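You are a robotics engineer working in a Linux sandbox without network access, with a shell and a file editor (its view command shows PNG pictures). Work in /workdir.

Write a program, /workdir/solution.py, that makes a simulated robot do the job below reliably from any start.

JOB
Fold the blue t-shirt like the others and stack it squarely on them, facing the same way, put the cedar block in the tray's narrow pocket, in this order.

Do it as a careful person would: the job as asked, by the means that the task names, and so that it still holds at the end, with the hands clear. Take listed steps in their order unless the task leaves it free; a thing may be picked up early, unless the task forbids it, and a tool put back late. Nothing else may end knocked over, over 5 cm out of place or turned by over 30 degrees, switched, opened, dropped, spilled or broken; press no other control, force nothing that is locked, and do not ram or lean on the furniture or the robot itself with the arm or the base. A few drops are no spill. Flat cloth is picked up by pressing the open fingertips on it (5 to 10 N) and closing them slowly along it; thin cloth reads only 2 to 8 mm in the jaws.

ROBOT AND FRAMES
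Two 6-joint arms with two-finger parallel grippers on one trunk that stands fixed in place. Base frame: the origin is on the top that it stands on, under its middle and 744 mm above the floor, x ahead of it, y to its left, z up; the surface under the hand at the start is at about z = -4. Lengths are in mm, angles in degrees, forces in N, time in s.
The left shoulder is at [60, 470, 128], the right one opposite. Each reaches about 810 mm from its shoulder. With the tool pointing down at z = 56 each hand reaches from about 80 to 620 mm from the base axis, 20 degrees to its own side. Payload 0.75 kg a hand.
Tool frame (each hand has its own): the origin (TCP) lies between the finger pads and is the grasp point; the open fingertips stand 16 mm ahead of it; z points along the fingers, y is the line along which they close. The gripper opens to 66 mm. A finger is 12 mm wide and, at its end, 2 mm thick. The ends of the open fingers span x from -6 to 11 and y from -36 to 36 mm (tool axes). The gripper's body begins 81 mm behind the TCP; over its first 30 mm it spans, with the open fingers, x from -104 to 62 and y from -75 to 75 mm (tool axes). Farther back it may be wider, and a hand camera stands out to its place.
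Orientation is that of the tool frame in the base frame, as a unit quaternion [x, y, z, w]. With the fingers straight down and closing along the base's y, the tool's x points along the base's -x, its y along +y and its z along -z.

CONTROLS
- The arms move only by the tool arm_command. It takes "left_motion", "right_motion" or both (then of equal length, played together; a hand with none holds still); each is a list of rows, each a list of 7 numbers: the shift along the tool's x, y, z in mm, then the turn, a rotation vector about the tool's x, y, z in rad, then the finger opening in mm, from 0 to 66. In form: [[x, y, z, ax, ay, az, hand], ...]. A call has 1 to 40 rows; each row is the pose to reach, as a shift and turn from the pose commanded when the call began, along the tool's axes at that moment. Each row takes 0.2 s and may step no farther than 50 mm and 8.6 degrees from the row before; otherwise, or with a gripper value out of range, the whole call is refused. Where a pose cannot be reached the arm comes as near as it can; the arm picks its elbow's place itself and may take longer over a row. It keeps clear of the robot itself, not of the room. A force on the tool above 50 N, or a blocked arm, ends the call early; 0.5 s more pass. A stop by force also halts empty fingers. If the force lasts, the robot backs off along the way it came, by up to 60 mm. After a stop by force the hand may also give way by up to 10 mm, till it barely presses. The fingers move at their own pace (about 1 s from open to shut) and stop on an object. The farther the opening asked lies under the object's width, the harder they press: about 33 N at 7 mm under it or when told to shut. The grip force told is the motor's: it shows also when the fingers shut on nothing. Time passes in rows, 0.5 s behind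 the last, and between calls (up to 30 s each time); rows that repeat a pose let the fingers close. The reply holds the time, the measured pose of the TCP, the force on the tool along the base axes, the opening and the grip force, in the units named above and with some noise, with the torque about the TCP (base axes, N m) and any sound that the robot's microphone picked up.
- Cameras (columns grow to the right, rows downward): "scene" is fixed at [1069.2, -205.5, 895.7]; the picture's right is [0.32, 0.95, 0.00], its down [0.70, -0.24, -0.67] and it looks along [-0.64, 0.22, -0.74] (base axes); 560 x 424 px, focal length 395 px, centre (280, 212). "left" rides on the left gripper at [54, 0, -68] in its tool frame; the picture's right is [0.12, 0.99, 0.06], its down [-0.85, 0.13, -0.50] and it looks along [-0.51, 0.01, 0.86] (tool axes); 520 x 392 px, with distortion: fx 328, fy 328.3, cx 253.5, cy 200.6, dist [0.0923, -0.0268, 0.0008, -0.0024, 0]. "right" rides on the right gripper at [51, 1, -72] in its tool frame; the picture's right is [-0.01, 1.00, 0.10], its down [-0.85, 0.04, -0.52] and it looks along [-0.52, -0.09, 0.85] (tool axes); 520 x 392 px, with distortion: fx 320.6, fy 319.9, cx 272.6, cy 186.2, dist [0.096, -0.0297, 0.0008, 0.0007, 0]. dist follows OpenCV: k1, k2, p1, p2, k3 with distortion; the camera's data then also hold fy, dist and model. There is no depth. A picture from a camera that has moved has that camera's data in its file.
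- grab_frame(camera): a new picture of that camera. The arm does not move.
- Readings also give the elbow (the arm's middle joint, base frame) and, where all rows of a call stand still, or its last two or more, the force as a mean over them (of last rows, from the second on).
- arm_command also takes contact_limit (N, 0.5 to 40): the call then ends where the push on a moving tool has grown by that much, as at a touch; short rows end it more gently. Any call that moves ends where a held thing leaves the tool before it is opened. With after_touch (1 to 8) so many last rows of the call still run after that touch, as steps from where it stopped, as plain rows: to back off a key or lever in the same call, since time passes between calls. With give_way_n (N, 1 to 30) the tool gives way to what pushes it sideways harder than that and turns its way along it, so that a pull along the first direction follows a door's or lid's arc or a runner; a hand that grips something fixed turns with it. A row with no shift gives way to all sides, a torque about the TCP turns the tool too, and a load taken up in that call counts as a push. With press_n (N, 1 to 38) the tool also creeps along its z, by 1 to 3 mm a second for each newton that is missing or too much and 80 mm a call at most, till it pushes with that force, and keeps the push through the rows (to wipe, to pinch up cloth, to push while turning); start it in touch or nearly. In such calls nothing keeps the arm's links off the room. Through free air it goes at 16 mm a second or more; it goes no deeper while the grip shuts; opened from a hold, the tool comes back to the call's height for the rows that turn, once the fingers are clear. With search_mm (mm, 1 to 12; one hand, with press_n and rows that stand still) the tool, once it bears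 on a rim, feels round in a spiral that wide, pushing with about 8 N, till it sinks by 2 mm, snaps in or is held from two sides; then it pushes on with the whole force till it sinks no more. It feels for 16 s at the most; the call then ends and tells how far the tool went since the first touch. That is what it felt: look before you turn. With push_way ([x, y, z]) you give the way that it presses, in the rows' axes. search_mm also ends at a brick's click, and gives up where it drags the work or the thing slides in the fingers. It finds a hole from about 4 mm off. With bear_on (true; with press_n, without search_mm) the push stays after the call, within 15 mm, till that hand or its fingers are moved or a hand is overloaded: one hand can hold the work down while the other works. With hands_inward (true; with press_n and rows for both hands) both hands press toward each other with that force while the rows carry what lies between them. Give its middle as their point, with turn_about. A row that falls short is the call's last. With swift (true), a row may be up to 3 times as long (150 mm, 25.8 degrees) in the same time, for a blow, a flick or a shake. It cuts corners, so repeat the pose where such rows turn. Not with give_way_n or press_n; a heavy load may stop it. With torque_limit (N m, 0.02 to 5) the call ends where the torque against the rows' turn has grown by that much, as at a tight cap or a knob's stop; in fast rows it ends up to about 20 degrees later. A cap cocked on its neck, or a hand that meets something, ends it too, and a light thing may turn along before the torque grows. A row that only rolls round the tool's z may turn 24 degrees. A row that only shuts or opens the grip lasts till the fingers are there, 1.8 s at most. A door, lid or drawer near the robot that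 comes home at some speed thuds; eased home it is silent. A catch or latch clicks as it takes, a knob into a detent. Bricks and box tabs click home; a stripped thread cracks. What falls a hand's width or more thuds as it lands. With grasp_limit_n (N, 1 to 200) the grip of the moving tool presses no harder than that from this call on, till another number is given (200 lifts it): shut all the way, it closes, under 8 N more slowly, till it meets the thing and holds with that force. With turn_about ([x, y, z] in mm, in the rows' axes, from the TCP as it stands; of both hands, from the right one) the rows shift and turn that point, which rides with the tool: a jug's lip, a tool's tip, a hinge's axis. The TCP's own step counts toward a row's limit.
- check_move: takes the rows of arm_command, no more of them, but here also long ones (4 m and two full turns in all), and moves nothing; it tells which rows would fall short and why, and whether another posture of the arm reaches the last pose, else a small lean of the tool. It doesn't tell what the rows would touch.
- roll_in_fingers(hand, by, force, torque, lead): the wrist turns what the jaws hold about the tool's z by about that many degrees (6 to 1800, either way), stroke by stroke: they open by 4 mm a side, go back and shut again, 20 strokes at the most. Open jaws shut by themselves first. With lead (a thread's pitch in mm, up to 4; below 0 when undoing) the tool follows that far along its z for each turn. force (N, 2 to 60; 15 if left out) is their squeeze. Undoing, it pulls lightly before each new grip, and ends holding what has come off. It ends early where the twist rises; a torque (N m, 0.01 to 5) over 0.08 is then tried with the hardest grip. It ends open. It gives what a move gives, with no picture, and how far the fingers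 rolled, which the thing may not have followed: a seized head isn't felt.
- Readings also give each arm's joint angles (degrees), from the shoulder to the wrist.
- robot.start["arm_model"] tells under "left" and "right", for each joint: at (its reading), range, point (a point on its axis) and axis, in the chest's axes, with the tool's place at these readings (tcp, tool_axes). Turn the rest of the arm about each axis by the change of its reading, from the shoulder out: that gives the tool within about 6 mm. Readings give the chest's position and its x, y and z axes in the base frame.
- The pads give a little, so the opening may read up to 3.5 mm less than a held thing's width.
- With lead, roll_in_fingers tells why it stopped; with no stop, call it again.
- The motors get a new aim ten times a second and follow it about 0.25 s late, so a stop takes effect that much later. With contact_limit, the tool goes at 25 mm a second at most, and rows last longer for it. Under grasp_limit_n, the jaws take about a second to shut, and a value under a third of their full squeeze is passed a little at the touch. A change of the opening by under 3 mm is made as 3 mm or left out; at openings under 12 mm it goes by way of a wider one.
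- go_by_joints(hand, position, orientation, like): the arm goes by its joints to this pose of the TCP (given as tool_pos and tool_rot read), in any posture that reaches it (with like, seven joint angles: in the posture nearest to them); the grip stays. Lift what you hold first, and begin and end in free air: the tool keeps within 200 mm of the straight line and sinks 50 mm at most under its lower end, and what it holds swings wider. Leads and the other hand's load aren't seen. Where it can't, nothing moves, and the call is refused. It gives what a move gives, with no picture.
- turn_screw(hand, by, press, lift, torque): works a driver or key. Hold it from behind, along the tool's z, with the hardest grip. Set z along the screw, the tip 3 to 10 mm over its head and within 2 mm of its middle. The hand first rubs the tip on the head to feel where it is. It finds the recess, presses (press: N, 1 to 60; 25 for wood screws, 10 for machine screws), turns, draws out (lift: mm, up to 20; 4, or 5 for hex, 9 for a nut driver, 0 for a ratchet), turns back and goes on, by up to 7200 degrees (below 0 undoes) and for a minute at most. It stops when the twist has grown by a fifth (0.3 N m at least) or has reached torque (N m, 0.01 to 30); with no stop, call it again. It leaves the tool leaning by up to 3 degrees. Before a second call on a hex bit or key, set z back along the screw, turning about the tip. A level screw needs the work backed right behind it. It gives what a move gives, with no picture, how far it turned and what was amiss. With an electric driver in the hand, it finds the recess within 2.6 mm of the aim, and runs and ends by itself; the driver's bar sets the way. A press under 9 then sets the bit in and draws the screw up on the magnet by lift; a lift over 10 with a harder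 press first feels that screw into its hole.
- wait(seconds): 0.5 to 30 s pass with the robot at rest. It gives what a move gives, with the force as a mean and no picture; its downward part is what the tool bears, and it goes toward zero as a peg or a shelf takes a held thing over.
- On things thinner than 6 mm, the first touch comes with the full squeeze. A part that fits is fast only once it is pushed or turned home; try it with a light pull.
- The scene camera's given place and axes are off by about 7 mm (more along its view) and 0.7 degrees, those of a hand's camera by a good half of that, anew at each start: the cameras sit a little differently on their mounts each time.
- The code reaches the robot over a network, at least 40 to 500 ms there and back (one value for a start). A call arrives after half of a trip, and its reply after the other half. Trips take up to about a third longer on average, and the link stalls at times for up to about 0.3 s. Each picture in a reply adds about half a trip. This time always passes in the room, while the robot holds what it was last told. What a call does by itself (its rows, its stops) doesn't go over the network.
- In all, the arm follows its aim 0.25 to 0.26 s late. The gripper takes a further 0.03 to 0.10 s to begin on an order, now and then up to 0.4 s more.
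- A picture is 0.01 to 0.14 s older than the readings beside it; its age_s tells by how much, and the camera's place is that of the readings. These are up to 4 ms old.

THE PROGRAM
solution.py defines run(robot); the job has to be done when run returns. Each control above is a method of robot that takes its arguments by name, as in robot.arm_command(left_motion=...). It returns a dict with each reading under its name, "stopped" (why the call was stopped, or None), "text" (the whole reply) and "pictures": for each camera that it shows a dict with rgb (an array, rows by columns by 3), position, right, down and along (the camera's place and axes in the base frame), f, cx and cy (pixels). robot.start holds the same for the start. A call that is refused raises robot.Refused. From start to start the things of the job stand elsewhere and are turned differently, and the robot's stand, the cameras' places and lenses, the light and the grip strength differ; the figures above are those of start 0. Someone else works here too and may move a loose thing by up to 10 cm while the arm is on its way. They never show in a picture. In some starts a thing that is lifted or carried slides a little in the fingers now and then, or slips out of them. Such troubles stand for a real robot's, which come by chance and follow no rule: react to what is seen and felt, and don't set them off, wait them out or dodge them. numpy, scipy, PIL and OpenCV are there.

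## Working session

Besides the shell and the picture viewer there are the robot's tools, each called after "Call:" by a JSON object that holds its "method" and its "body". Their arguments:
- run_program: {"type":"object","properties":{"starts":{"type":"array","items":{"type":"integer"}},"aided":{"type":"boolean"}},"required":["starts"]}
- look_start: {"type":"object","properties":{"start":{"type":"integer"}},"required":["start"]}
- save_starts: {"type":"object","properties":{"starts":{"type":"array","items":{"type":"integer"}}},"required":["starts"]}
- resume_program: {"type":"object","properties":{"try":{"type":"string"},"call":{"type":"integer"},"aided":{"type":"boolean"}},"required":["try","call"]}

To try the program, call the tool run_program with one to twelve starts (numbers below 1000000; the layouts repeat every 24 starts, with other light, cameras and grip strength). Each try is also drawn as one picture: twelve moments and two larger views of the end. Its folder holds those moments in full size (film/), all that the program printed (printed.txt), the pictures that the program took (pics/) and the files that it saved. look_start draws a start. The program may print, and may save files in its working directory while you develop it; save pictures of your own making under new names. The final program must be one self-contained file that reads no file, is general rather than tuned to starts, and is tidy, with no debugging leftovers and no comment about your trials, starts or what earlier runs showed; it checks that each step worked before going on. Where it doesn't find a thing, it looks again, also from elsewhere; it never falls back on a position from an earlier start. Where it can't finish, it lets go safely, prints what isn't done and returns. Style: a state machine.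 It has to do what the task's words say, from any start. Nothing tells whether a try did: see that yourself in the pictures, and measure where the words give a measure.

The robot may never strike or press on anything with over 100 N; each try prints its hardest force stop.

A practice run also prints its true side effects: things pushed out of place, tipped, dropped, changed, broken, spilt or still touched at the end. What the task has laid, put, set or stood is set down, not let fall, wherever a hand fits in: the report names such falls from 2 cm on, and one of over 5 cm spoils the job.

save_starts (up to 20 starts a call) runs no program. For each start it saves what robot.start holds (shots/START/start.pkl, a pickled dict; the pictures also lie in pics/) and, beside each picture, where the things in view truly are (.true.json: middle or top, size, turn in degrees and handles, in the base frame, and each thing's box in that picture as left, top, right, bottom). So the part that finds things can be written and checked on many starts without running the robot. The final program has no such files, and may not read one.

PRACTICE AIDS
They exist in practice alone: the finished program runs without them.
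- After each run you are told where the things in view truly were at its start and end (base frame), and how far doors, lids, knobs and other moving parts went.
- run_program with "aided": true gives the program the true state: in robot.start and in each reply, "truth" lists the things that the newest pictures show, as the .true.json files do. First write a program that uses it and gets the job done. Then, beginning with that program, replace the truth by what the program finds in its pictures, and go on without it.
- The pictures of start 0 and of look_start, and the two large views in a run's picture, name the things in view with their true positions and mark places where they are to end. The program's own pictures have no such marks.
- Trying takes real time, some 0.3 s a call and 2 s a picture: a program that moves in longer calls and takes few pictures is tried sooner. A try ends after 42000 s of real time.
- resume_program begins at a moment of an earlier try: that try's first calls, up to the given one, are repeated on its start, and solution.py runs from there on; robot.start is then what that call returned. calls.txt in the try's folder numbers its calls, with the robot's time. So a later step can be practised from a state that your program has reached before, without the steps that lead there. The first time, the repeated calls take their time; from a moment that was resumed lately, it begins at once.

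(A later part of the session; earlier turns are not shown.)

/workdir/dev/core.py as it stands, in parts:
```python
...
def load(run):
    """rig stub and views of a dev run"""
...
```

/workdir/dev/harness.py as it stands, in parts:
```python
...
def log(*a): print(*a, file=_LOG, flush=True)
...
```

```bash
cd /workdir; cat src/a_geom.py src/b_motion.py
```

```text
from collections import Counter
from contextlib import suppress
from copy import copy
from dataclasses import dataclass, field, replace
from itertools import product

import cv2
import numpy as np
from scipy import ndimage
from scipy.optimize import least_squares, minimize
from scipy.spatial.transform import Rotation

SIDES = ("left", "right")
SIGN = {"left": 1.0, "right": -1.0}


class Trouble(Exception):
    """A step did not go as it should."""


# ---------------------------------------------------------------- geometry

UPPER_ARM, FOREARM, HAND, FINGERTIP = 305.94, 300.0, 199.7, 16.0
ELBOW_BEND = np.radians(11.31)
WRIST_REACH = 580.0
WRIST_FOLD = 116.0


def unit(v):
    v = np.asarray(v, float)
    return v / np.maximum(np.linalg.norm(v, axis=-1, keepdims=True), 1e-9)


def length(v):
    return float(np.linalg.norm(v))


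def heading(v):
    return float(np.degrees(np.arctan2(v[1], v[0])))


def toward(angle):
    return np.array([np.cos(np.radians(angle)), np.sin(np.radians(angle))])


def left_of(v):
    return np.array([-v[1], v[0]])


def wrap(angle, middle=0.0, period=360.0):
    return (angle - middle + period / 2) % period + middle - period / 2


def at(xy, z):
    return np.array([xy[0], xy[1], z], float)


def turn(degrees):
    return Rotation.from_rotvec(np.radians(degrees)).as_matrix()


def shoulder(side):
    return np.array([60.0, 470.0 * SIGN[side], 128.0])


def tool_axes(yaw, lean=(0.0, 0.0)):
    """Fingers down and turned by yaw, then pointed aside by lean (degrees along x and y)."""
    return turn([lean[1], -lean[0], 0.0]) @ turn([0.0, 0.0, yaw]) @ np.diag([-1.0, 1.0, -1.0])


def joints_of(side, tcp, axes):
    wrist = tcp - HAND * axes[:, 2] - shoulder(side)
    swing = np.arctan2(wrist[1], wrist[0])
    cosine = np.clip((wrist @ wrist - UPPER_ARM**2 - FOREARM**2) / (2 * UPPER_ARM * FOREARM), -1, 1)
    elbow = np.arccos(cosine)
    pitch = (np.arctan2(np.hypot(*wrist[:2]), wrist[2])
             - np.arctan2(FOREARM * np.sin(elbow), UPPER_ARM + FOREARM * cosine))
    m = Rotation.from_euler("ZY", [swing, pitch + elbow]).as_matrix().T @ axes
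    return np.degrees([swing, pitch - ELBOW_BEND, elbow + ELBOW_BEND, np.arctan2(m[1, 2], m[0, 2]),
                       np.arccos(np.clip(m[2, 2], -1, 1)), np.arctan2(m[2, 1], -m[2, 0])])


def pose_of(side, joints):
    """The TCP and the tool's axes for one set of joint angles, or for a stack of them."""
    q = np.moveaxis(np.radians(joints), -1, 0)
    upper = Rotation.from_euler("ZY", np.stack([q[0], q[1] + ELBOW_BEND], -1)).as_matrix()
    fore = Rotation.from_euler("ZY", np.stack([q[0], q[1] + q[2]], -1)).as_matrix()
    axes = fore @ Rotation.from_euler("ZYZ", np.stack(q[3:], -1)).as_matrix()
    return shoulder(side) + UPPER_ARM * upper[..., 2] + FOREARM * fore[..., 2] + HAND * axes[..., 2], axes


def reaches(side, tip, axes):
    tcp = tip - FINGERTIP * axes[:, 2]
    return (length(tcp - HAND * axes[:, 2] - shoulder(side)) <= WRIST_REACH
            and joints_of(side, tcp, axes)[4] <= WRIST_FOLD)


# ---------------------------------------------------------------- the arms

JOINT_FRICTION = np.array([0.25, 0.52, 0.6, 0.35, 0.2, 0.4])


@dataclass(frozen=True)
class Pose:
    """Where the fingertips truly are to be, how the tool is turned, and the opening."""
    tip: np.ndarray
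    yaw: float
    grip: float
    lean: np.ndarray = field(default_factory=lambda: np.zeros(2))

    def but(self, **changes):
        return replace(self, **changes)

    def shifted(self, xy=(0.0, 0.0), z=0.0):
        return self.but(tip=self.tip + at(xy, z))

    def blend(self, other, part):
        return Pose(*(a + (b - a) * part for a, b in zip(vars(self).values(), vars(other).values())))


class Arm:
    """One arm: what it was told, what it reads, and how its readings err."""

    def __init__(self, side, reply):
        self.side = side
        self.error = np.zeros(15)
        self.slip = np.zeros(6)
        self.hidden = self.wood = None
        self.read(reply)
        self.restart(self.opening)

    def read(self, reply):
        self.tcp = np.array(reply[self.side + "_tool_pos"], float)
        self.axes = Rotation.from_quat(reply[self.side + "_tool_rot"]).as_matrix()
        self.joints = joints_of(self.side, self.tcp, self.axes)
        self.opening = reply[self.side + "_grip_width"]
        self.squeeze = reply[self.side + "_grasp_force"]

    def misreading(self, joints, error=None):
        """True less read joint angles: fixed offsets and the links' flex."""
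        error = self.error if error is None else error
        q = np.moveaxis(np.radians(joints), -1, 0)
        zero = np.zeros_like(q[0])
        reach = 0.6 * (np.sin(q[1] + ELBOW_BEND) + np.sin(q[1] + q[2]))
        return error[:6] + np.stack([zero, error[6] * reach, zero, error[7] * np.sin(q[3]),
                                     error[8] * np.sin(q[1] + q[2] + q[4]), zero], -1)

    def lag(self, joints):
        """Read less commanded joint angles: sag and friction."""
        upper, fore = np.sin(np.radians(joints[1]) + ELBOW_BEND), np.sin(np.radians(joints[1] + joints[2]))
        return np.array([0.0, 0.65 * (upper + fore), 0.72 * fore, 0.0, 0.0, 0.0]) - JOINT_FRICTION * self.slip

    @property
    def tip(self):
        tcp, axes = pose_of(self.side, self.joints + self.misreading(self.joints))
        return tcp + FINGERTIP * axes[:, 2]

    def restart(self, grip):
        """Takes the pose that is read as the one that was meant."""
        axes = pose_of(self.side, self.joints + self.misreading(self.joints))[1]
        lean = unit(axes[:2, 2]) * np.degrees(np.arccos(np.clip(-axes[2, 2], -1, 1)))
        yaw = heading(-(turn([-lean[1], lean[0], 0.0]) @ axes)[:2, 0])
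        self.pose = Pose(self.tip, wrap(yaw, self.joints[0]), grip, lean)
        self.aim = self.joints
        self.command = pose_of(self.side, self.joints - self.lag(self.joints))

    def reachable(self, pose):
        """The pose, leaned away from the shoulder as far as it takes to reach it."""
        outward = unit((pose.tip - shoulder(self.side))[:2])
        for extra in range(85):
            if reaches(self.side, pose.tip, tool_axes(pose.yaw, pose.lean + extra * outward)):
                return pose.but(lean=pose.lean + extra * outward)
        raise Trouble(f"the {self.side} hand cannot reach {np.round(pose.tip)}")

    def command_for(self, pose):
        """The command that brings the fingertips to pose, coming from the one before."""
        axes = tool_axes(pose.yaw, pose.lean)
        joints = joints_of(self.side, pose.tip - FINGERTIP * axes[:, 2], axes)
        joints = joints - self.misreading(joints)
        self.slip = np.clip(self.slip + np.clip(wrap(joints - self.aim) / 0.6, -1, 1), -1, 1)
        self.aim = joints
        return pose_of(self.side, joints - self.lag(joints))

    def row(self, place, axes, grip):
        """A command as the robot takes it: from the last one, in the tool's axes."""
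        origin, frame = self.command
        return np.r_[frame.T @ (place - origin), Rotation.from_matrix(frame.T @ axes).as_rotvec(), np.clip(grip, 0, 66)].tolist()

    def level(self, tip, grip, yaw, slant=0.0, bank=0.0):
        """The pose at tip nearest to yaw and to the lean slant, with the line of closing tilted by bank."""
        yaw = wrap(yaw, heading((tip - shoulder(self.side))[:2]))
        choices = [(swing, lean) for swing in range(-60, 61, 5) for lean in range(-34, 51, 2)]
        for swing, lean in sorted(choices, key=lambda c: np.hypot(1.5 * c[0], c[1] - slant)):
            pose = Pose(tip, yaw + swing, grip, lean * toward(yaw + swing) + bank * toward(yaw + swing - 90))
            if reaches(self.side, tip + [0, 0, 30], tool_axes(pose.yaw, pose.lean)):
                return pose
        raise Trouble(f"the {self.side} hand cannot reach {np.round(tip)}")


class Rig:
    """Both arms and the cameras."""

    def __init__(self, robot):
        self.robot = robot
        self.arms = {side: Arm(side, robot.start) for side in SIDES}
        self.left, self.right = self.arms.values()
        self.table = -4.0

    def spot(self, xy, height=0.0):
        return at(xy, self.table + height)

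    def look(self, camera):
        return View(self.robot.grab_frame(camera=camera)["pictures"][camera], self.arms.get(camera))

    def swing(self, side, pose):
        """Takes a hand through free air to pose by its joints, with the elbow up."""
        arm = self.arms[side]
        pose = arm.reachable(pose.but(grip=arm.pose.grip))
        place, axes = arm.command_for(pose)
        like = np.insert(arm.aim * [-SIGN[side], 1, 1, -SIGN[side], 1, -SIGN[side]], 2, 0.0)
        reply = self.robot.go_by_joints(hand=side, position=place.tolist(), like=like.tolist(),
                                        orientation=Rotation.from_matrix(axes).as_quat().tolist())
        arm.read(reply)
        if reply["stopped"]:
            arm.restart(pose.grip)
            raise Trouble(f"a move ended early: {reply['stopped']}")
        arm.pose, arm.command = pose, (place, axes)

    def is_clear(self, side, poses):
        """Whether the arm can pass through poses without meeting the robot itself."""
        arm = copy(self.arms[side])
        rows = [arm.row(*arm.command_for(arm.reachable(pose)), pose.grip) for pose in poses]
        return "short" not in self.robot.check_move(**{side + "_motion": rows})["text"]

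    def move(self, ways, pace=42.0, trim=True, **options):
        """Moves the hands together through their lists of poses, pace mm a row at most."""
        rows = {side: [] for side in ways}
        for goals in zip(*ways.values()):
            legs = {side: (self.arms[side].pose, self.arms[side].reachable(goal)) for side, goal in zip(ways, goals)}
            count = int(np.ceil(max(max(length(b.tip - a.tip) / pace, 1.0,
                                        np.hypot(b.yaw - a.yaw, length(b.lean - a.lean)) / 7.5)
                                    for a, b in legs.values())))
            for k in range(1, count + 1):
                self._extend(rows, {side: self.arms[side].reachable(a.blend(b, k / count))
                                    for side, (a, b) in legs.items()})
        count = len(next(iter(rows.values())))
        for first in range(0, count, 40):
            reply = self._send({side: r[first:first + 40] for side, r in rows.items()}, options)
            if reply["stopped"]:
                return reply
        for arm in (self.arms[side] for side in ways):
            place, axes = arm.command
            if "press_n" in options:
                creep = axes[:, 2] * ((arm.tcp - place) @ axes[:, 2] + 1.0)
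                arm.command = place + creep, axes
                arm.pose = arm.pose.but(tip=arm.pose.tip + creep)
            elif trim:
                arm.command = place + 0.7 * np.clip(arm.tip - arm.pose.tip, -12, 12), axes
        return reply

    def _extend(self, rows, poses):
        """Adds the rows that lead to poses, each within the robot's step limits."""
        steps = {}
        for side, pose in poses.items():
            arm = self.arms[side]
            place, axes = rows[side][-1][:2] if rows[side] else arm.command
            new_place, new_axes = arm.command_for(pose)
            twist = np.degrees(Rotation.from_matrix(axes.T @ new_axes).as_rotvec())
            steps[side] = place, axes, new_place - place, twist
            arm.pose = pose
        count = 1 + int(max(max(length(shift) / 49.5, length(twist) / 8.5) for _, _, shift, twist in steps.values()))
        for side, (place, axes, shift, twist) in steps.items():
            rows[side] += [(place + shift * k / count, axes @ turn(twist * k / count), poses[side].grip)
                           for k in range(1, count + 1)]

    def _send(self, rows, options):
        motions = {side + "_motion": [self.arms[side].row(*step) for step in way] for side, way in rows.items()}
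        reply = self.robot.arm_command(**motions, **options)
        short = "out of reach" in reply["text"]
        for arm in self.arms.values():
            arm.read(reply)
        for side, way in rows.items():
            arm = self.arms[side]
            if reply["stopped"] or short:
                arm.restart(0.0 if arm.squeeze > 5 else arm.opening)
            else:
                arm.command = way[-1][:2]
        if short or (reply["stopped"] and "contact_limit" not in options):
            raise Trouble(f"a move ended early: {reply['stopped'] or 'out of reach'}")
        return reply
```

```bash
cd /workdir; cat src/g_look.py; sed -n 1,200p src/e_things.py; ls runs | tail -15; ls runs/034_start119
```

```text
# ---------------------------------------------------------------- looking

WIDE = 66.0
REST = (330, 440, 260), -20
GAUGE_POSES = [((330, 200, 260), -90), ((220, 80, 150), -120), ((260, -60, 200), -70), ((300, 30, 140), -55, (20, 10)),
               ((400, 20, 140), -30), ((220, 200, 200), -20, (20, -25)), ((330, 60, 250), 20, (-15, 0)),
               ((420, 230, 200), 30, (-25, -25)), ((240, 100, 160), 60, (15, -10)), ((380, 120, 150), 95, (0, -25))]
SEARCH_POSES = [((250, 400, 350), 0), ((300, 200, 340), 90), ((230, 300, 350), -90), ((200, 200, 260), 60),
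                ((430, 300, 340), -90), ((430, 400, 350), 0, (15, 0)), ((380, 420, 350), 90)]
WORK_TIPS = [((200, 360, 290), (200, 60, 290)), ((400, 240, 290), (200, 180, 290)), ((460, 360, 290), (400, 180, 290))]


def own_side(rig, side, tip, yaw, lean=(0.0, 0.0)):
    """An open hand's pose, given for the left hand and mirrored for the right."""
    mirror = np.array([1.0, SIGN[side]])
    return Pose(rig.spot(mirror * tip[:2], tip[2]), yaw * SIGN[side], WIDE, mirror * lean)


def outward(side, xy):
    return heading(xy - shoulder(side)[:2])


def rest(rig, *sides):
    rig.move({side: [own_side(rig, side, *REST)] for side in sides})


def search(rig, find, *what):
    """Looks over the table from more and more places, till find succeeds."""
    views = []
    for pose in SEARCH_POSES:
        views += look_from(rig, [pose, pose])
        with suppress(Trouble):
            return find(rig, views, *what)
    return find(rig, views, *what)


def look_from(rig, poses):
    rig.move({side: [own_side(rig, side, *pose)] for side, pose in zip(SIDES, poses)})
    return [rig.look(side) for side in SIDES]


def look_at_work(rig):
    """Views of the place where the shirt is folded."""
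    return [view for tips in WORK_TIPS for view in look_from(rig, [(tip, -90) for tip in tips])]


def look_at(rig, side, middle, height, yaw):
    rig.move({side: [Pose(rig.spot(middle - 0.42 * (height - 60) * toward(yaw), height), yaw, WIDE)]})
    return rig.look(side)


def look_at_tray(rig, middle, angle):
    """Views of a tray that heads along angle, from three sides."""
    yaws = (-80, 0, 90) if angle < 60 else (-45, 20, 90, 140)
    return [look_at(rig, "right", middle, 300, yaw) for yaw in yaws]


# ---------------------------------------------------------------- the block, the pile and the tray

TRAY_LONG, TRAY_WIDE, TRAY_HIGH, TRAY_FLOOR = 316.0, 235.0, 15.0, 5.0
POCKET_SHARE, WALL_SHARE = 0.198, 0.0155


@dataclass(frozen=True)
class Box:
    """A rectangle on the table: its middle, the heading of its length, its length and its width."""
    middle: np.ndarray
    angle: float
    long: float
    wide: float

    def point(self, ahead, aside=0.0):
        return self.middle + np.multiply.outer(ahead, toward(self.angle)) + np.multiply.outer(aside, toward(self.angle + 90))

    def local(self, xy):
        return (xy - self.middle) @ np.stack([toward(self.angle), toward(self.angle + 90)], 1)

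    def holds(self, xy, margin=0.0):
        return np.all(np.abs(self.local(xy)) < [self.long / 2 + margin, self.wide / 2 + margin], axis=-1)

    def corners(self):
        return self.point(np.array([1, 1, -1, -1]) * self.long / 2, np.array([1, -1, -1, 1]) * self.wide / 2)


def box_round(points):
    middle, (a, b), angle = cv2.minAreaRect(points.astype(np.float32))
    return Box(np.array(middle), angle + 90 * (b > a), max(a, b), min(a, b))


def block_shapes(view, grid, z, ground):
    """Each block-sized rectangle at height z that is redder than the ground, with how clearly it stands out."""
    colour, bright = tint(view.rgb)
    clear = ~view.arm.hidden & (bright > 0.2 * np.percentile(bright, 85))
    tinge, contrast = colour - ground, np.linalg.norm(colour - ground, axis=2)
    reds = clear * np.clip([np.minimum(contrast, 2.5 * tinge[..., 0]), tinge @ toward(25)], 0.0, None)
    bare, *feet = view.from_above(grid, z + 2.0, clear & (contrast < 0.16), *reds)
    seen, *tops = view.from_above(grid, z + 21.0, ~view.arm.hidden, *reds)
    for (foot, top), level in product(zip(feet, tops), np.geomspace(0.1, 0.4, 7)):
        red = np.minimum(foot, top)
        labels, _ = ndimage.label(grown(shrunk(red > level, 4 / grid.cell), 4 / grid.cell))
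        areas = np.bincount(labels.ravel()) * grid.cell**2
        for label in np.flatnonzero((areas > 400) & (areas < 2000)):
            part = labels == label
            box, halo = box_round(grid.xy[part]), grown(part, 8 / grid.cell)
            if (box.long < 54 and box.wide > 16 and seen[halo].min() > 0.5
                    and bare[grown(part, 30 / grid.cell) & ~halo].mean() > 0.25):
                step = 1 - red[halo & ~part].mean() / np.percentile(top[part], 25)
                filled = areas[label] / (box.long + grid.cell) / (box.wide + grid.cell)
                yield step * filled * np.exp(-np.log(areas[label] / 1100)**2 / 2), box


def clearest_block(shapes, least):
    score, box = max(shapes, key=lambda shape: shape[0], default=(0.0, None))
    if score < least:
        raise Trouble("the cedar block is not in sight")
    return box


def find_block(rig, views, tried):
    """The block anywhere on the table, rather not at places tried; the more views, the fainter it may be."""
    grid = Grid((-100, -750), (750, 750), 2.0)
    shapes = ((score * 0.75**sum(length(box.middle - place) < 25 for place in tried), box)
              for view in views for score, box in block_shapes(view, grid, rig.table, view.arm.wood))
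    return clearest_block(shapes, 0.66 - 0.026 * len(views))


def block_near(rig, view, xy):
    return clearest_block(block_shapes(view, Grid(xy - 150, xy + 150, 1.0), rig.table, view.arm.wood), 0.3)


def block_in(rig, view, pocket):
    grid, z = Grid(pocket.middle - 140, pocket.middle + 140, 1.0), rig.table + TRAY_FLOOR
    colour, seen = view.from_above(grid, z, tint(view.rgb)[0], ~view.arm.hidden)
    floor = np.median(colour[pocket.holds(grid.xy) & (seen > 0.99)], axis=0)
    return clearest_block(block_shapes(view, grid, z, floor), 0.3)


def crowding(rig, view, block, angle, size):
    """How much of the fingers' room is taken by other things when they close on the block along angle."""
    colour = tint(view.rgb)[0] - view.arm.wood
    taken = (np.linalg.norm(colour, axis=2) > 0.2) & (colour[..., 0] < 0.03) & ~view.arm.hidden
    grid = Grid(block.middle - 50, block.middle + 50, 1.0)
    return view.from_above(grid, rig.table + 12.0, taken)[0][Box(block.middle, angle, size + 30, 18).holds(grid.xy)].mean()


def top_height(rig, views, outline):
    """The height over the table at which all views of a folded shirt's print agree."""
    grid, heights, agreement = Grid(outline.middle - 110, outline.middle + 110, 2.0), np.arange(10.0, 100.0, 2.0), []
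    inside = outline.depth(grid.xy) > 15
    for height in heights:
        details = []
        for view in views:
            grey, seen = view.from_above(grid, rig.table + height, np.log(view.rgb.mean(2) + 6.0), ~view.arm.hidden)
            details.append((blur(grey, 1) - blur(grey, 3)) * shrunk(seen > 0.99, 7) * inside)
        agreement.append((np.sum(details, 0)**2).sum() / (np.square(details).sum() + 1e-9))
    return heights[np.argmax(agreement)]


def print_place(rig, views, outline, height):
    """The middle of the white print within an outline, or None where no print shows."""
    inside, white = outline.depths > 8, False
    for view in views:
        pale, seen = view.from_above(outline.grid, rig.table + height, blur(view.rgb.min(2), 1), ~view.arm.hidden)
        seen = inside & (seen > 0.99)
        if seen.sum() > 0.5 * inside.sum():
            white = white | (seen & (pale > 1.7 * np.median(pale[seen])))
    if np.sum(white) * outline.grid.cell**2 < 1200:
        return None
    return outline.grid.xy[largest_part(white)].mean(0)


def dye_outline(rig, views, dye, height=45.0):
    votes = [(2.0 * dyed(view, dye) - 1) * ~view.arm.hidden for view in views]
    return outline_from(views, votes, rig.table + height, f"{dye} shirt", 50.0)


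def folded_shirt(rig, views, dye):
    """The top shirt of the pile: a box that heads from its fold to its collar, its height and its outline."""
    height = top_height(rig, views, dye_outline(rig, views, dye))
    outline = dye_outline(rig, views, dye, height - 6.0)
    place = print_place(rig, views, outline, height)
    if place is None:
        raise Trouble(f"the {dye} shirt does not show its front")
    steps = (np.roll(outline.rim, 25, 0) - outline.rim) @ [1, 1j]
    angle = wrap(np.angle((steps**4).sum(), deg=True) / 4, heading(outline.middle - place), 90)
    box = Box(outline.middle, angle, 0.0, 0.0)
    low, high = np.percentile(box.local(outline.rim), [4, 96], axis=0)
    return Box(box.point(*(low + high) / 2), angle, *(high - low)), height, outline


def wall_relief(rig, views, grid):
    """Local brightness at the height of the tray's walls; not a number on cloth and where nothing was seen."""
    total = count = 0.0
    for view in views:
        free = ~(view.arm.hidden | dyed(view, "green") | dyed(view, "blue"))
        grey, seen = view.from_above(grid, rig.table + TRAY_HIGH, np.log(view.rgb.mean(2) + 6.0), free)
        seen = shrunk(seen > 0.99, 3)
        total, count = total + (blur(grey, 1) - blur(grey * seen, 12) / (blur(seen, 12) + 1e-6)) * seen, count + seen
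    return total / np.where(count, count, np.nan)


def fit_tray(rig, views, guess, turns, shift, scales):
    """How many walls were seen, and their middle lines as a box that heads from the pocket to the pile."""
    grid = Grid(guess.middle - 290, guess.middle + 290, 1.0)
    relief = wall_relief(rig, views, grid)
    steps, shifts, fits = np.arange(-250.0, 251.0), np.arange(-shift, shift + 1.0), []

    def ridges(angle, reach):
        """Along a line: how much darker it is just before (1), just after (-1), and on both sides (0)."""
        cuts = grid.sample(relief, replace(guess, angle=angle).point(*np.meshgrid(steps, np.linspace(-reach, reach, 60))))
        flanks = {way: np.tanh(np.nan_to_num(cuts - np.roll(cuts, 5 * way, 1)) / 0.1).mean(0) for way in (1, -1)}
        return {**flanks, 0: np.minimum(*flanks.values()).clip(0.0)}

    def best(flanks, walls):
        score = sum(np.interp(shifts + wall, steps, (flanks[way] + flanks[0]) / 2) for way, wall in walls.items())
        score -= 0.002 * np.abs(shifts)
        return score.max(), shifts[score.argmax()]

    for angle in guess.angle + turns:
        lengthwise, crosswise = ridges(angle, 100), ridges(angle + 90, 150)
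        for scale in scales:
            box = Box(guess.middle, angle, guess.long * scale, guess.wide * scale)
            ends, ahead = best(lengthwise, {-1: -box.long / 2, 0: (POCKET_SHARE - 0.5) * box.long, 1: box.long / 2})
            sides, aside = best(crosswise, {-1: -box.wide / 2, 1: box.wide / 2})
            fits.append((ends + sides, replace(box, middle=box.point(ahead, aside))))
    return max(fits, key=lambda fit: fit[0])


def find_tray(rig, views, guesses):
    """The tray near one of the guesses, each a middle and a heading."""
    fits = [fit_tray(rig, views, Box(*guess, TRAY_LONG, TRAY_WIDE), np.arange(-15, 16), 45, np.arange(0.88, 1.12, 0.01))
            for guess in guesses]
    walls, tray = max(fits, key=lambda fit: fit[0])
    if walls < 1.4:
        raise Trouble("the tray's walls are not in sight")
    return tray


def pocket_of(tray):
    wide = POCKET_SHARE * tray.long
    return Box(tray.point((wide - tray.long) / 2), tray.angle + 90, tray.wide, wide)


033_start22
033_start6
033_start9
034_start100
034_start101
034_start103
034_start104
034_start106
034_start110
034_start114
034_start117
034_start119
034_start97
034_start98
034_start99
calls.txt
dev.txt
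film
film.png
log.pkl
pics
printed.txt
solution.py
```

```bash
cd /workdir; for s in 106 114; do echo == $s; grep -n "TROUBLE" -B5 runs/034_start$s/dev.txt | cut -c1-400; done; cat dev/probe.py 2>/dev/null | head -80; ls dev
```

```text
== 106
63-    ~ fit_tray (np.float64(3.6376405435204457), Box([ 421.9 -379.7] 23.0° 313x233))
64-== park_block 54
65-[55] park_block rows=12 t=69.7 real=106   
66-    l [249.8 401.6 339.7] d=[-0.2  1.6  0.4] yaw=0 lean=[0. 0.] F=[0.4, 1.6, -3.9] w=66.0 g=0.0
67-    r [ 248.5 -402.1  338.8] d=[-1.5 -2.1 -0.5] yaw=0 lean=[0. 0.] F=[2.9, -0.2, 3.6] w=66.0 g=0.0
68:    ~ find_block TROUBLE the cedar block is not in sight
69-[58] park_block rows=12 t=73.1 real=111   
70-    l [300.1 201.2 330.3] d=[0.1 1.2 0.9] yaw=90 lean=[0. 0.] F=[-3.8, 4.4, -5.4] w=66.0 g=0.1
71-    r [ 300.7 -198.4  328.7] d=[ 0.7  1.6 -0.7] yaw=-90 lean=[0. 0.] F=[-4.1, -5.2, -6.1] w=66.0 g=0.1
72:    ~ find_block TROUBLE the cedar block is not in sight
--
107-[89] park_block rows=8 t=89.5 real=135   
108-    l [116.3 345.3  42. ] d=[-1.2 -0.6 -0.3] yaw=-98 lean=[ 3. 20.] F=[0.6, 0.5, 1.5] w=66.0 g=0.0
109-    ~ block_near Box([117.  346.7] 148.4° 43x32)
110-[91] park_block rows=5 t=91.1 real=138   
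111-    l [116.4 346.4   9.8] d=[-0.7 -0.3 12.5] yaw=-98 lean=[ 3. 20.] F=[1.0, -0.7, 2.3] w=66.0 g=0.1
112:!! TROUBLE park_block a move ended early: out of reach
--
120-    r [ 329.3 -440.5  246.6] d=[-0.7 -0.5 -2.7] yaw=20 lean=[0. 0.] F=[-2.8, 0.2, -1.9] w=66.0 g=0.0
121-== park_block+ 95
122-[96] park_block rows=4 t=98.6 real=146   
123-    l [248.6 402.6 342.2] d=[-1.4  2.6  2.9] yaw=0 lean=[0. 0.] F=[0.2, 1.2, -3.0] w=66.0 g=0.1
124-    r [ 248.6 -401.6  344.1] d=[-1.4 -1.6  4.8] yaw=0 lean=[0. 0.] F=[0.5, -0.5, -2.9] w=66.0 g=0.0
125:    ~ find_block TROUBLE the cedar block is not in sight
126-[99] park_block rows=12 t=102.0 real=152   
127-    l [299.2 200.6 330.7] d=[-0.8  0.6  1.3] yaw=90 lean=[0. 0.] F=[-3.7, 4.8, -5.9] w=66.0 g=0.1
128-    r [ 301.3 -199.3  331.9] d=[1.3 0.7 2.6] yaw=-90 lean=[0. 0.] F=[-3.3, -4.1, -5.8] w=66.0 g=0.1
129:    ~ find_block TROUBLE the cedar block is not in sight
== 114
233-[154] fetch_tray rows=24 t=214.9 real=1597   
234-    r [ 214.  -566.8   90.8] d=[ 0.5 -0.5 -1.5] yaw=-73 lean=[0. 0.] F=[0.4, 0.6, 1.7] w=66.0 g=0.0
235-    ~ fit_tray (np.float64(1.0614674531841264), Box([ 352.6 -520.3] 17.1° 297x221))
236-[156] fetch_tray rows=3 t=216.3 real=1600   
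237-    r [ 211.8 -565.    26.5] d=[ 1.1 -0.9  4.2] yaw=-73 lean=[0. 0.] F=[-0.2, -1.1, 3.3] w=36.0 g=0.0
238:!! TROUBLE fetch_tray a move ended early: out of reach
--
259-[168] fetch_tray rows=24 t=240.7 real=1628   
260-    r [ 214.7 -569.1   93.4] d=[ 1.2 -2.8  1.1] yaw=-73 lean=[0. 0.] F=[1.3, -0.1, 2.4] w=64.0 g=0.1
261-    ~ fit_tray (np.float64(1.0478856272578225), Box([ 352.9 -521.3] 17.1° 297x221))
262-[170] fetch_tray rows=3 t=242.0 real=1630   
263-    r [ 210.4 -566.    25.1] d=[-0.6 -0.9  2.8] yaw=-73 lean=[0. 0.] F=[0.6, -0.1, 2.8] w=36.0 g=0.0
264:!! TROUBLE fetch_tray a move ended early: out of reach
--
285-[182] fetch_tray rows=24 t=266.2 real=1657   
286-    r [ 214.8 -569.1   91.5] d=[ 1.1 -1.8 -0.8] yaw=-73 lean=[0. 0.] F=[-0.3, -0.7, 3.0] w=64.0 g=0.0
287-    ~ fit_tray (np.float64(1.08689447778225), Box([ 353.9 -521. ] 17.1° 297x221))
288-[184] fetch_tray rows=3 t=267.6 real=1659   
289-    r [ 210.7 -564.5   27.5] d=[-1.2  0.2  5.2] yaw=-73 lean=[0. 0.] F=[0.6, -1.7, 1.7] w=36.0 g=0.1
290:!! TROUBLE fetch_tray a move ended early: out of reach
def spy(name, show=lambda r: r):
    f = globals()[name]
    def g(*a, **k):
        try: r = f(*a, **k)
        except Trouble as e: log('    ~', name, 'TROUBLE', e); raise
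        log('    ~', name, show(r)); return r
    globals()[name] = g
Box.__repr__ = lambda b: f'Box({b.middle} {b.angle:.1f}° {b.long:.0f}x{b.wide:.0f})'
def _bodies(o): return int(o.area/100), *[f'[{b.angle:.0f}° w{b.width:.0f} wav{b.waviness:.0f} l{b.long:.0f} chest{length(np.subtract(*b.sides(FOLD_LINE).values())):.0f} {b.origin}]' for b in (Body(o, 0), Body(o, -45))]
for _n in ('calibrate', 'shift_seen', 'find_block', 'block_near', 'block_in', 'fit_tray', 'crowding'): spy(_n)
spy('folded_shirt', lambda r: r[:2]); spy('find_shirt', _bodies)
def _state(name):
    f = getattr(Job, name)
    def g(self):
        T = self.rig.robot
        T.mark(name, **{k: (dict(vars(v)) if isinstance(v, Box) else (v.grid.low, v.grid.cell, np.packbits(v.mask), v.mask.shape) if isinstance(v, Outline) else set(v) if isinstance(v, set) else v) for k, v in vars(self).items() if k != 'rig'})
        try: return f(self)
        except (Trouble, T.Refused) as e: log('!! TROUBLE', name, e); raise
        finally: T.save()
    setattr(Job, name, g)
def run(robot):
    T = Tap(robot); job = Job(T); T.attach(job.rig)
    if RESUME:
        for k, v in RESUME['extra'].items():
            if isinstance(v, dict): v = Box(**v)
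            elif isinstance(v, tuple): v = Outline(Grid(v[0], v[0]+(np.array(v[3])-.5)*v[1], v[1]), np.unpackbits(v[2])[:np.prod(v[3])].reshape(v[3]) > 0)
            setattr(job, k, v)
        Job.gauge = lambda s: RESUME['name']
    for n in Job.TRIES: _state(n)
    try: job.run(); T.mark('end')
    except Exception as e: log(traceback.format_exc()); print(repr(e))
    finally: T.save()
ba.py
ba2.py
blocks.py
bodies.py
build.py
core.py
crops.py
e1.py
e2.py
e3.py
e4.py
e5.py
e6.py
e7.py
e8.py
ed.py
fake.py
flow.sh
g1.py
g2.py
g3.py
g4.py
g5.py
g6.py
grips.py
harness.py
hems.py
kin.py
lib0.py
nocloth.py
packs.py
piles.py
pinches.py
probe.py
quality.py
searches.py
sheet.py
short.py
show.sh
stacks.py
steps.py
tops.py
vis.py
x1.py
x2.py
x3.py
x4.py
x5.py
x6.py
x7.py
```

```bash
cd /workdir; cat dev/harness.py | head -90; cat dev/core.py | head -60; python3 - <<'E'
import pickle
L=pickle.load(open('runs/034_start114/log.pkl','rb'))
print(type(L), L.keys() if isinstance(L,dict) else len(L))
E
sed -n 150,160p runs/034_start114/calls.txt | cut -c1-500
```

```text
import time, pickle, traceback, base64
np.set_printoptions(precision=1, suppress=True, linewidth=200)
_LOG = open('dev.txt', 'w')
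def log(*a): print(*a, file=_LOG, flush=True)
class Tap:
    def __init__(s, robot):
        s.r = robot; s.start = robot.start; s.Refused = robot.Refused; s.n = RESUME['n'] if RESUME else 0
        s.t0 = time.time(); s.rig = None; s.truth = robot.start.get('truth'); s.marks = {}; s.views = []; s.calls = []; s.label = ''
    def _state(s):
        return dict(n=s.n, table=s.rig.table, arms={h: dict(hidden=a.hidden, wood=a.wood, error=a.error, slip=a.slip, command=a.command, aim=a.aim, pose=dict(vars(a.pose))) for h, a in s.rig.arms.items()})
    def grab_frame(s, camera):
        rep = s.r.grab_frame(camera=camera); s.n += 1; s.truth = rep.get('truth') or s.truth
        a = s.rig.arms.get(camera)
        s.views.append(dict(n=s.n, label=s.label, camera=camera, picture=rep['pictures'][camera], truth=rep.get('truth'), table=s.rig.table, arm=a and dict(tcp=a.tcp, axes=a.axes, joints=a.joints, error=a.error, opening=a.opening)))
        return rep
    def arm_command(s, **kw):
        rep = s.r.arm_command(**kw); s.n += 1
        s.calls.append((s.n, s.label, kw, {k: v for k, v in rep.items() if k != 'pictures'}))
        log(f"[{s.n}] {s.label} rows={len(kw.get('left_motion') or kw.get('right_motion'))} t={rep['time']} real={time.time()-s.t0:.0f}", {k: v for k, v in kw.items() if 'motion' not in k} or '', rep['stopped'] or '', [l for l in rep['text'].split('\n') if l.split(':')[0] not in rep] or '')
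        for h, a in s.rig.arms.items():
            if h+'_motion' in kw:
                a.read(rep); log(f"    {h[0]} {a.tip} d={a.tip-a.pose.tip} yaw={a.pose.yaw:.0f} lean={np.round(a.pose.lean)} F={rep[h+'_wrist_force']} w={a.opening} g={a.squeeze}")
        return rep
    def __getattr__(s, name):
        def call(**kw):
            rep = getattr(s.r, name)(**kw); s.n += 1; log(f'[{s.n}] {name}', rep.get('stopped'), rep['text'][:90] if name == 'check_move' else ''); return rep
        return call
    def attach(s, rig):
        s.rig = rig
        if RESUME:
            rig.table = RESUME['table']
            for h, d in RESUME['arms'].items():
                vars(rig.arms[h]).update(d); rig.arms[h].pose = Pose(**d['pose'])
    def mark(s, name, **extra):
        s.label = name; k = name
        while k in s.marks: k += '+'
        s.marks[k] = dict(s._state(), name=name, extra=extra, start=s.number()); log('==', k, s.n)
    def thing(s, key):
        for t in s.truth or []:
            if key in t['name']: return t
    def number(s):
        return RESUME['start'] if RESUME else STARTS.get(round(s.start['pictures']['scene']['position'][0], 1))
    def save(s):
        pickle.dump(dict(marks=s.marks, views=s.views, calls=s.calls), open('log.pkl', 'wb'))
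import glob
for f in sorted(glob.glob('/workdir/src/[a-y]_*.py')): exec(compile(open(f).read(), f, 'exec'))
import pickle, types, os, sys
sys.path.insert(0, '/workdir/dev'); import vis
np.set_printoptions(precision=1, suppress=True, linewidth=190)
def load(run):
    """rig stub and views of a dev run"""
    L = pickle.load(open(run+'/log.pkl', 'rb')); arms = {}
    for h in SIDES:
        a = arms[h] = Arm.__new__(Arm); a.side = h; a.hidden = False
        for m in L['marks'].values(): a.hidden = m['arms'][h].get('hidden', False); a.wood = m['arms'][h].get('wood')
        if a.wood is None and L['views']: a.wood = np.median([tint(v['picture']['rgb'])[0][20:130,160:360] for v in L['views'] if v['camera'] == h and v['label'] == 'gauge'],axis=(0,1,2))
        G = [v['picture']['rgb'].max(2) for v in L['views'] if v['camera'] == h and v['label'] == 'gauge']
        if G and a.hidden is False: b = blur(np.percentile(G, 80, axis=0), 1.0); a.hidden = grown(b < .5*np.percentile(b, 80), 5)
    V = []
    for v in L['views']:
        a = arms.get(v['camera'])
        if a: vars(a).update(v['arm'])
        w = View(v['picture'], a); w.label, w.n, w.camera, w.truth = v['label'], v['n'], v['camera'], {t['name']: t for t in v['truth'] or []}; V.append(w)
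        w.state = w.label; w.label = ([k for k, m in L['marks'].items() if m['n'] < w.n] or [w.label])[-1]
    rig = Rig.__new__(Rig); rig.arms = arms; rig.left, rig.right = arms.values(); rig.table = L['views'][-1]['table'] if V else 0
    return rig, V, L
def runs(g): return sum([sorted(glob.glob('/workdir/runs/'+x), key=lambda r: (r.split('_start')[0], int(r.split('_start')[1]))) for x in g.split(',')], [])
def mosaic(views, grid, z):
    acc = 0; W = 1e-6
    for v in views:
        w = ndimage.distance_transform_edt(np.pad(~(v.arm.hidden if v.arm else np.zeros(v.rgb.shape[:2], bool)), 1))[1:-1, 1:-1]
        im, w = v.from_above(grid, z, v.rgb*190/np.percentile(v.rgb, 92), np.minimum(w, 15))
        w = w/((grid.xy-v.position[:2])**2).sum(2).clip(1e4)**3*1e18; acc = acc+im*w[..., None]; W = W+w
    return np.ascontiguousarray(np.clip(acc/W[..., None], 0, 255).astype(np.uint8)[..., ::-1])
def px(grid, p): return np.round(grid.index(np.asarray(p)[..., :2])[..., ::-1]).astype(np.int32)
def dot(im, grid, p, c=(0, 0, 255), r=3): cv2.circle(im, tuple(map(int, px(grid, p))), r, c, -1)
def line(im, grid, P, c=(0, 255, 255), closed=True): cv2.polylines(im, [px(grid, P)], closed, c)
def text(im, t, row=0): cv2.putText(im, str(t), (4, 16+16*row), 0, 0.5, (0, 0, 0), 3); cv2.putText(im, str(t), (4, 16+16*row), 0, 0.5, (0, 255, 255), 1)
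def show(ims, n, f='v'): cv2.imwrite(f'/workdir/tmp/{f}.png', vis.grid(ims, n))
<class 'dict'> dict_keys(['marks', 'views', 'calls'])
150 204.4 s arm_command
151 204.4 s grab_frame
152 207.5 s arm_command
153 207.5 s grab_frame
154 214.9 s arm_command
155 215.0 s grab_frame
156 216.3 s arm_command
157 217.3 s arm_command
158 219.1 s arm_command
159 219.8 s arm_command
160 223.0 s arm_command
```

```bash
cd /workdir; for s in 119 117; do echo == $s; awk '/== return_tray/{f=1} f' runs/034_start$s/dev.txt | cut -c1-260 | head -70; done
```

```text
== 119
== return_tray 229
[230] return_tray rows=1 t=334.1 real=2731   
    l [331.3 441.  255.7] d=[1.3 1.  3.4] yaw=-20 lean=[0. 0.] F=[2.6, -0.8, 1.7] w=65.6 g=0.0
[231] return_tray rows=25 t=339.7 real=2734   
    r [ 274.6 -161.4  293.4] d=[ 0.6 -0.1  1.1] yaw=-45 lean=[0. 0.] F=[-1.7, -3.1, -3.1] w=65.6 g=0.1
[233] return_tray rows=9 t=342.2 real=2736   
    r [ 250.2 -266.9  291. ] d=[-0.3  0.1 -1.3] yaw=20 lean=[0. 0.] F=[2.7, 4.5, 3.4] w=65.6 g=0.1
[235] return_tray rows=10 t=344.8 real=2737   
    r [ 346.7 -331.3  292. ] d=[ 1.4  2.  -0.3] yaw=90 lean=[0. 0.] F=[-4.6, -0.3, -4.2] w=65.6 g=0.0
[237] return_tray rows=7 t=346.9 real=2739   
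    r [ 421.6 -299.8  293.3] d=[-0.9 -2.5  1. ] yaw=140 lean=[0. 0.] F=[-6.4, -1.6, -4.5] w=65.6 g=0.0
    ~ folded_shirt (Box([ 362.6 -199.2] -100.9° 209x174), np.float64(70.0))
    ~ fit_tray (np.float64(3.5507572455358516), Box([ 345.3 -232.5] 88.0° 329x244))
    ~ fit_tray (np.float64(3.389206055984498), Box([ 345.8 -233.3] 88.1° 329x244))
[239] return_tray rows=21 t=354.3 real=2746   
    r [ 339.4 -397.2   89.9] d=[-0.1 -0.4 -2.4] yaw=-2 lean=[0. 0.] F=[0.7, 0.1, 2.3] w=65.6 g=0.0
    ~ fit_tray (np.float64(0.8772091422748574), Box([ 345.2 -233.5] 88.0° 329x244))
[241] return_tray rows=3 t=355.7 real=2747   
    r [ 339.1 -398.    21.6] d=[-0.4 -0.2 -0.7] yaw=-2 lean=[0. 0.] F=[1.1, -0.2, 2.2] w=35.5 g=0.0
[242] return_tray rows=3 t=357.7 real=2752   
    r [ 338.6 -397.8   -0.5] d=[-0.9 -0.  -0.8] yaw=-2 lean=[0. 0.] F=[-0.3, 0.0, 1.4] w=4.9 g=28.7
[243] return_tray rows=20 t=362.3 real=2807   
    r [ 275.6 -447.9    1. ] d=[-0.6 11.4  0.7] yaw=-58 lean=[0. 0.] F=[-5.2, 10.3, -2.3] w=15.3 g=28.4
[244] check_move None every row is in reach
[245] return_tray rows=8 t=363.6 real=2821  stopped in row 4 (right hand): the force on the tool passed its limit at 50 N (the readings are from after the stop); the commanded pose is now the measured one 
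    r [ 290.3 -452.3   -1.5] d=[14.1  7.  -1.8] yaw=-58 lean=[0. 0.] F=[5.0, 0.5, -3.6] w=14.8 g=29.1
!! TROUBLE return_tray a move ended early: stopped in row 4 (right hand): the force on the tool passed its limit at 50 N (the readings are from after the stop); the commanded pose is now the measured one
[246] return_tray rows=2 t=364.7 real=2826   
    l [331.7 440.8 253.6] d=[1.7 0.8 1.3] yaw=-20 lean=[0. 0.] F=[3.6, -0.4, 2.6] w=65.6 g=0.1
[247] return_tray rows=5 t=366.7 real=2827   
    r [ 289.6 -451.7  142.7] d=[-0.7  0.6  0.4] yaw=-54 lean=[-2. -1.] F=[0.8, -1.1, -2.3] w=39.4 g=0.1
[248] return_tray rows=1 t=367.4 real=2827   
    l [330.7 440.9 252.9] d=[0.7 0.9 0.6] yaw=-20 lean=[0. 0.] F=[4.7, -0.1, 2.9] w=65.6 g=0.1
[249] return_tray rows=10 t=370.0 real=2829   
    r [ 332. -441.  252.] d=[ 2.  -1.  -0.3] yaw=20 lean=[0. 0.] F=[-3.1, -0.2, -3.1] w=66.0 g=0.1
== return_tray+ 249
[250] return_tray rows=1 t=370.8 real=2829   
    l [330.3 441.  252.4] d=[0.3 1.  0.1] yaw=-20 lean=[0. 0.] F=[3.7, 1.1, 2.4] w=65.6 g=0.1
[251] return_tray rows=14 t=374.3 real=2831   
    r [ 402.5 -274.   291.5] d=[ 5.  -1.9 -0.8] yaw=-80 lean=[0. 0.] F=[-4.4, -4.2, -4.5] w=66.0 g=0.1
[253] return_tray rows=11 t=377.1 real=2833   
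    r [ 312.6 -368.5  293.4] d=[-1.6  2.9  1.1] yaw=0 lean=[0. 0.] F=[3.5, 2.7, 2.7] w=66.0 g=0.1
[255] return_tray rows=12 t=380.2 real=2835   
    r [ 412.3 -474.2  290.2] d=[-2.7 -2.  -2.1] yaw=90 lean=[0. 0.] F=[-4.7, 0.9, -4.1] w=66.0 g=0.1
    ~ folded_shirt (Box([ 366.3 -264.2] -115.9° 215x179), np.float64(68.0))
    ~ fit_tray (np.float64(0.1480055291410542), Box([ 410.4 -363.4] 17.4° 332x247))
    ~ fit_tray (np.float64(2.980543409348278), Box([ 340.2 -292. ] 71.1° 332x247))
[257] return_tray rows=17 t=386.3 real=2841   
    r [ 284.  -446.6   94.3] d=[-2.5  2.4  2. ] yaw=-19 lean=[0. 0.] F=[1.0, 0.6, 2.2] w=66.0 g=0.1
    ~ fit_tray (np.float64(0.7377276622593354), Box([ 341.2 -292.4] 71.1° 332x247))
[259] return_tray rows=3 t=387.7 real=2842   
    r [ 284.  -448.2   21.2] d=[-3.4  1.1 -1.1] yaw=-19 lean=[0. 0.] F=[0.7, 0.9, 2.2] w=36.0 g=0.1
[260] return_tray rows=3 t=389.9 real=2847   
    r [ 285.2 -448.7   -1. ] d=[-2.2  0.6 -1.3] yaw=-19 lean=[0. 0.] F=[-0.1, 0.4, 2.5] w=4.9 g=28.5
[261] return_tray rows=20 t=394.4 real=2882   
    r [ 275.7 -456.     0.2] d=[ 0.8  4.2 -0.1] yaw=-58 lean=[0. 0.] F=[3.9, 4.8, -3.5] w=13.4 g=28.9
[262] check_move None every row is in reach
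[263] return_tray rows=6 t=395.7 real=2889  stopped in row 4 (right hand): the force on the tool passed its limit at 50 N (the readings are from after the stop); the commanded pose is now the measured one 
    r [ 283.2 -454.3   -1.2] d=[ 8.2  5.9 -1.5] yaw=-58 lean=[0. 0.] F=[4.1, 2.0, -3.4] w=13.3 g=29.1
!! TROUBLE return_tray a move ended early: stopped in row 4 (right hand): the force on the tool passed its limit at 50 N (the readings are from after the stop); the commanded pose is now the measured one
[264] return_tray rows=2 t=396.7 real=2892   
    l [330.8 440.6 252.4] d=[0.8 0.6 0.1] yaw=-20 lean=[0. 0.] F=[1.0, 0.1, 1.2] w=65.6 g=0.0
[265] return_tray rows=5 t=398.7 real=2893   
    r [ 285.  -456.4  142.5] d=[ 1.8 -2.1  0.2] yaw=-56 lean=[-3. -1.] F=[0.4, 0.3, -3.4] w=38.1 g=0.0
[266] return_tray rows=1 t=399.5 real=2894   
    l [330.8 440.8 252.4] d=[0.8 0.8 0.1] yaw=-20 lean=[0. 0.] F=[2.1, 1.1, 2.0] w=65.6 g=0.1
[267] return_tray rows=11 t=402.2 real=2895   
    r [ 330.3 -440.5  250.5] d=[ 0.3 -0.5 -1.8] yaw=20 lean=[0. 0.] F=[-3.9, 0.5, -2.7] w=63.8 g=0.1
== return_tray++ 267
[268] return_tray rows=1 t=403.0 real=2895   
== 117
== return_tray 205
[206] return_tray rows=1 t=353.4 real=2794   
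    l [331.9 441.  259.2] d=[1.9 1.  3.1] yaw=-20 lean=[0. 0.] F=[3.8, -0.4, 3.9] w=65.8 g=0.0
[207] return_tray rows=25 t=359.1 real=2797   
    r [ 270.3 -166.9  298.5] d=[-0.4  0.3  2.5] yaw=-45 lean=[0. 0.] F=[-1.8, -3.9, -4.6] w=65.8 g=0.2
[209] return_tray rows=9 t=362.2 real=2799   
    r [ 247.1 -271.5  293.5] d=[-0.2  1.4 -2.5] yaw=20 lean=[0. 0.] F=[2.0, 3.2, 2.2] w=65.8 g=0.0
[211] return_tray rows=10 t=365.3 real=2802   
    r [ 343.7 -339.   296.8] d=[1.7 0.2 0.7] yaw=90 lean=[0. 0.] F=[-3.9, -0.7, -3.5] w=65.8 g=0.1
[213] return_tray rows=7 t=367.7 real=2803   
    r [ 418.1 -304.3  295.9] d=[-1.2 -1.1 -0.2] yaw=140 lean=[0. 0.] F=[-5.6, -2.2, -5.0] w=65.8 g=0.1
    ~ folded_shirt (Box([ 376.1 -221.1] -105.3° 217x162), np.float64(74.0))
    ~ fit_tray (np.float64(2.9706080360710656), Box([ 342.1 -238.4] 88.0° 338x251))
    ~ fit_tray (np.float64(2.8638337843418102), Box([ 343.7 -238.1] 87.7° 341x254))
[215] return_tray rows=21 t=375.5 real=2810   
    r [ 335.6 -408.    95.5] d=[-0.5 -0.6 -0.6] yaw=-2 lean=[0. 0.] F=[0.2, 0.4, 1.8] w=65.8 g=0.0
    ~ fit_tray (np.float64(0.7327482698702676), Box([ 346.1 -237.6] 88.0° 338x251))
[217] return_tray rows=3 t=377.3 real=2812   
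    r [ 339.4 -407.2   24.4] d=[-0.8 -0.7 -1.7] yaw=-2 lean=[0. 0.] F=[1.3, -0.8, 2.8] w=35.8 g=0.1
[218] return_tray rows=3 t=379.6 real=2816   
    r [ 338.8 -406.9    2.8] d=[-1.4 -0.4 -1.3] yaw=-2 lean=[0. 0.] F=[-1.0, -0.2, 1.7] w=5.0 g=32.4
[219] return_tray rows=20 t=384.2 real=2861   
    r [ 296.6 -434.1    4.3] d=[-1.8 10.   0.3] yaw=-90 lean=[0. 0.] F=[-6.2, 4.2, -1.7] w=21.1 g=32.8
[220] check_move None every row is in reach
[221] return_tray rows=8 t=386.6 real=2883  stopped in row 7 (right hand): the force on the tool passed its limit at 51 N (the readings are from after the stop); the commanded pose is now the measured one 
    r [ 238.1 -449.     3.4] d=[-60.4  -4.9  -0.6] yaw=-90 lean=[0. 0.] F=[1.0, 0.6, 1.9] w=13.7 g=33.0
!! TROUBLE return_tray a move ended early: stopped in row 7 (right hand): the force on the tool passed its limit at 51 N (the readings are from after the stop); the commanded pose is now the measured one
[222] return_tray rows=2 t=387.7 real=2885   
    l [331.4 440.4 257.4] d=[1.4 0.4 1.3] yaw=-20 lean=[0. 0.] F=[3.6, 0.4, 2.8] w=65.8 g=0.0
[223] return_tray rows=5 t=389.8 real=2886   
    r [ 233.4 -448.9  146.7] d=[-4.7  0.1  0.7] yaw=-87 lean=[-3. -1.] F=[-0.6, 0.6, -2.5] w=38.6 g=0.0
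[224] return_tray rows=1 t=390.7 real=2887   
    l [330.4 440.5 255.6] d=[ 0.4  0.5 -0.5] yaw=-20 lean=[0. 0.] F=[4.7, -0.6, 2.6] w=65.8 g=0.1
[225] return_tray rows=15 t=394.4 real=2889   
    r [ 327.5 -442.7  255.4] d=[-2.5 -2.7 -0.6] yaw=20 lean=[0. 0.] F=[-4.5, -0.7, -3.4] w=65.5 g=0.1
== return_tray+ 225
[226] return_tray rows=1 t=395.3 real=2889   
    l [329.9 440.5 255.8] d=[-0.1  0.5 -0.3] yaw=-20 lean=[0. 0.] F=[4.2, 0.4, 3.0] w=65.8 g=0.0
[227] return_tray rows=14 t=398.8 real=2891   
    r [ 451.8 -346.9  296.6] d=[ 1.7 -2.9  0.5] yaw=-80 lean=[0. 0.] F=[-6.1, -2.6, -4.9] w=65.5 g=0.0
[229] return_tray rows=11 t=402.2 real=2894   
    r [ 365.  -442.6  294.9] d=[-1.7  0.6 -1.1] yaw=0 lean=[0. 0.] F=[4.8, 1.4, 4.0] w=65.5 g=0.1
[231] return_tray rows=12 t=405.7 real=2896   
    r [ 464.9 -544.8  297.2] d=[-2.6 -0.7  1.2] yaw=90 lean=[0. 0.] F=[-6.0, 2.3, -4.4] w=65.5 g=0.1
    ~ folded_shirt (Box([ 412.8 -375.8] -157.6° 220x156), np.float64(74.0))
    ~ fit_tray (np.float64(0.33554113386288303), Box([ 442.6 -478.3] -4.7° 335x249))
    ~ fit_tray (np.float64(2.5059088734984405), Box([ 376.8 -350.5] 34.4° 341x254))
[233] return_tray rows=22 t=413.1 real=2902   
    r [ 237.3 -442.4   93.9] d=[ 1.2  4.6 -2.2] yaw=-56 lean=[0. 0.] F=[1.2, 0.0, 2.3] w=65.5 g=0.0
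    ~ fit_tray (np.float64(0.6912973003721214), Box([ 380.2 -351.8] 34.4° 341x254))
[235] return_tray rows=3 t=414.9 real=2903   
    r [ 239.  -446.2   25.4] d=[-0.4  2.2 -0.7] yaw=-56 lean=[0. 0.] F=[0.9, -0.1, 1.9] w=35.5 g=0.1
[236] return_tray rows=3 t=417.0 real=2905   
    r [ 239.4 -447.6    2.7] d=[-0.   0.8 -1.4] yaw=-56 lean=[0. 0.] F=[0.1, 0.4, 2.7] w=5.0 g=33.3
[237] return_tray rows=20 t=421.7 real=2943   
    r [ 289.3 -440.2    3.5] d=[-7.6  3.9 -0.6] yaw=-90 lean=[0. 0.] F=[-11.3, 2.6, 2.1] w=13.2 g=33.3
[238] check_move None every row is in reach
[239] return_tray rows=8 t=424.0 real=2963  stopped in row 8 (right hand): the force on the tool passed its limit at 59 N (the readings are from after the stop); the commanded pose is now the measured one 
    r [ 248.7 -445.     4.1] d=[-48.2  -1.    0. ] yaw=-90 lean=[0. 0.] F=[6.4, 2.2, -3.0] w=9.1 g=32.9
!! TROUBLE return_tray a move ended early: stopped in row 8 (right hand): the force on the tool passed its limit at 59 N (the readings are from after the stop); the commanded pose is now the measured one
[240] return_tray rows=2 t=425.2 real=2971   
    l [329.9 440.2 255.7] d=[-0.1  0.2 -0.4] yaw=-20 lean=[0. 0.] F=[0.5, 0.6, 0.4] w=65.8 g=0.1
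[241] return_tray rows=5 t=427.1 real=2975   
    r [ 240.5 -447.1  147.9] d=[-8.1 -2.1  1.8] yaw=-88 lean=[-2. -0.] F=[-0.2, 0.7, -2.4] w=33.6 g=0.1
[242] return_tray rows=1 t=428.0 real=2976   
    l [329.9 440.2 255.7] d=[-0.1  0.2 -0.4] yaw=-20 lean=[0. 0.] F=[0.3, 0.0, -0.7] w=65.8 g=0.0
[243] return_tray rows=15 t=431.7 real=2978   
    r [ 329.7 -442.   251.7] d=[-0.3 -2.  -4.3] yaw=20 lean=[0. 0.] F=[-3.9, 0.2, -3.3] w=63.6 g=0.2
== return_tray++ 243
[244] return_tray rows=1 t=432.7 real=2978   
```

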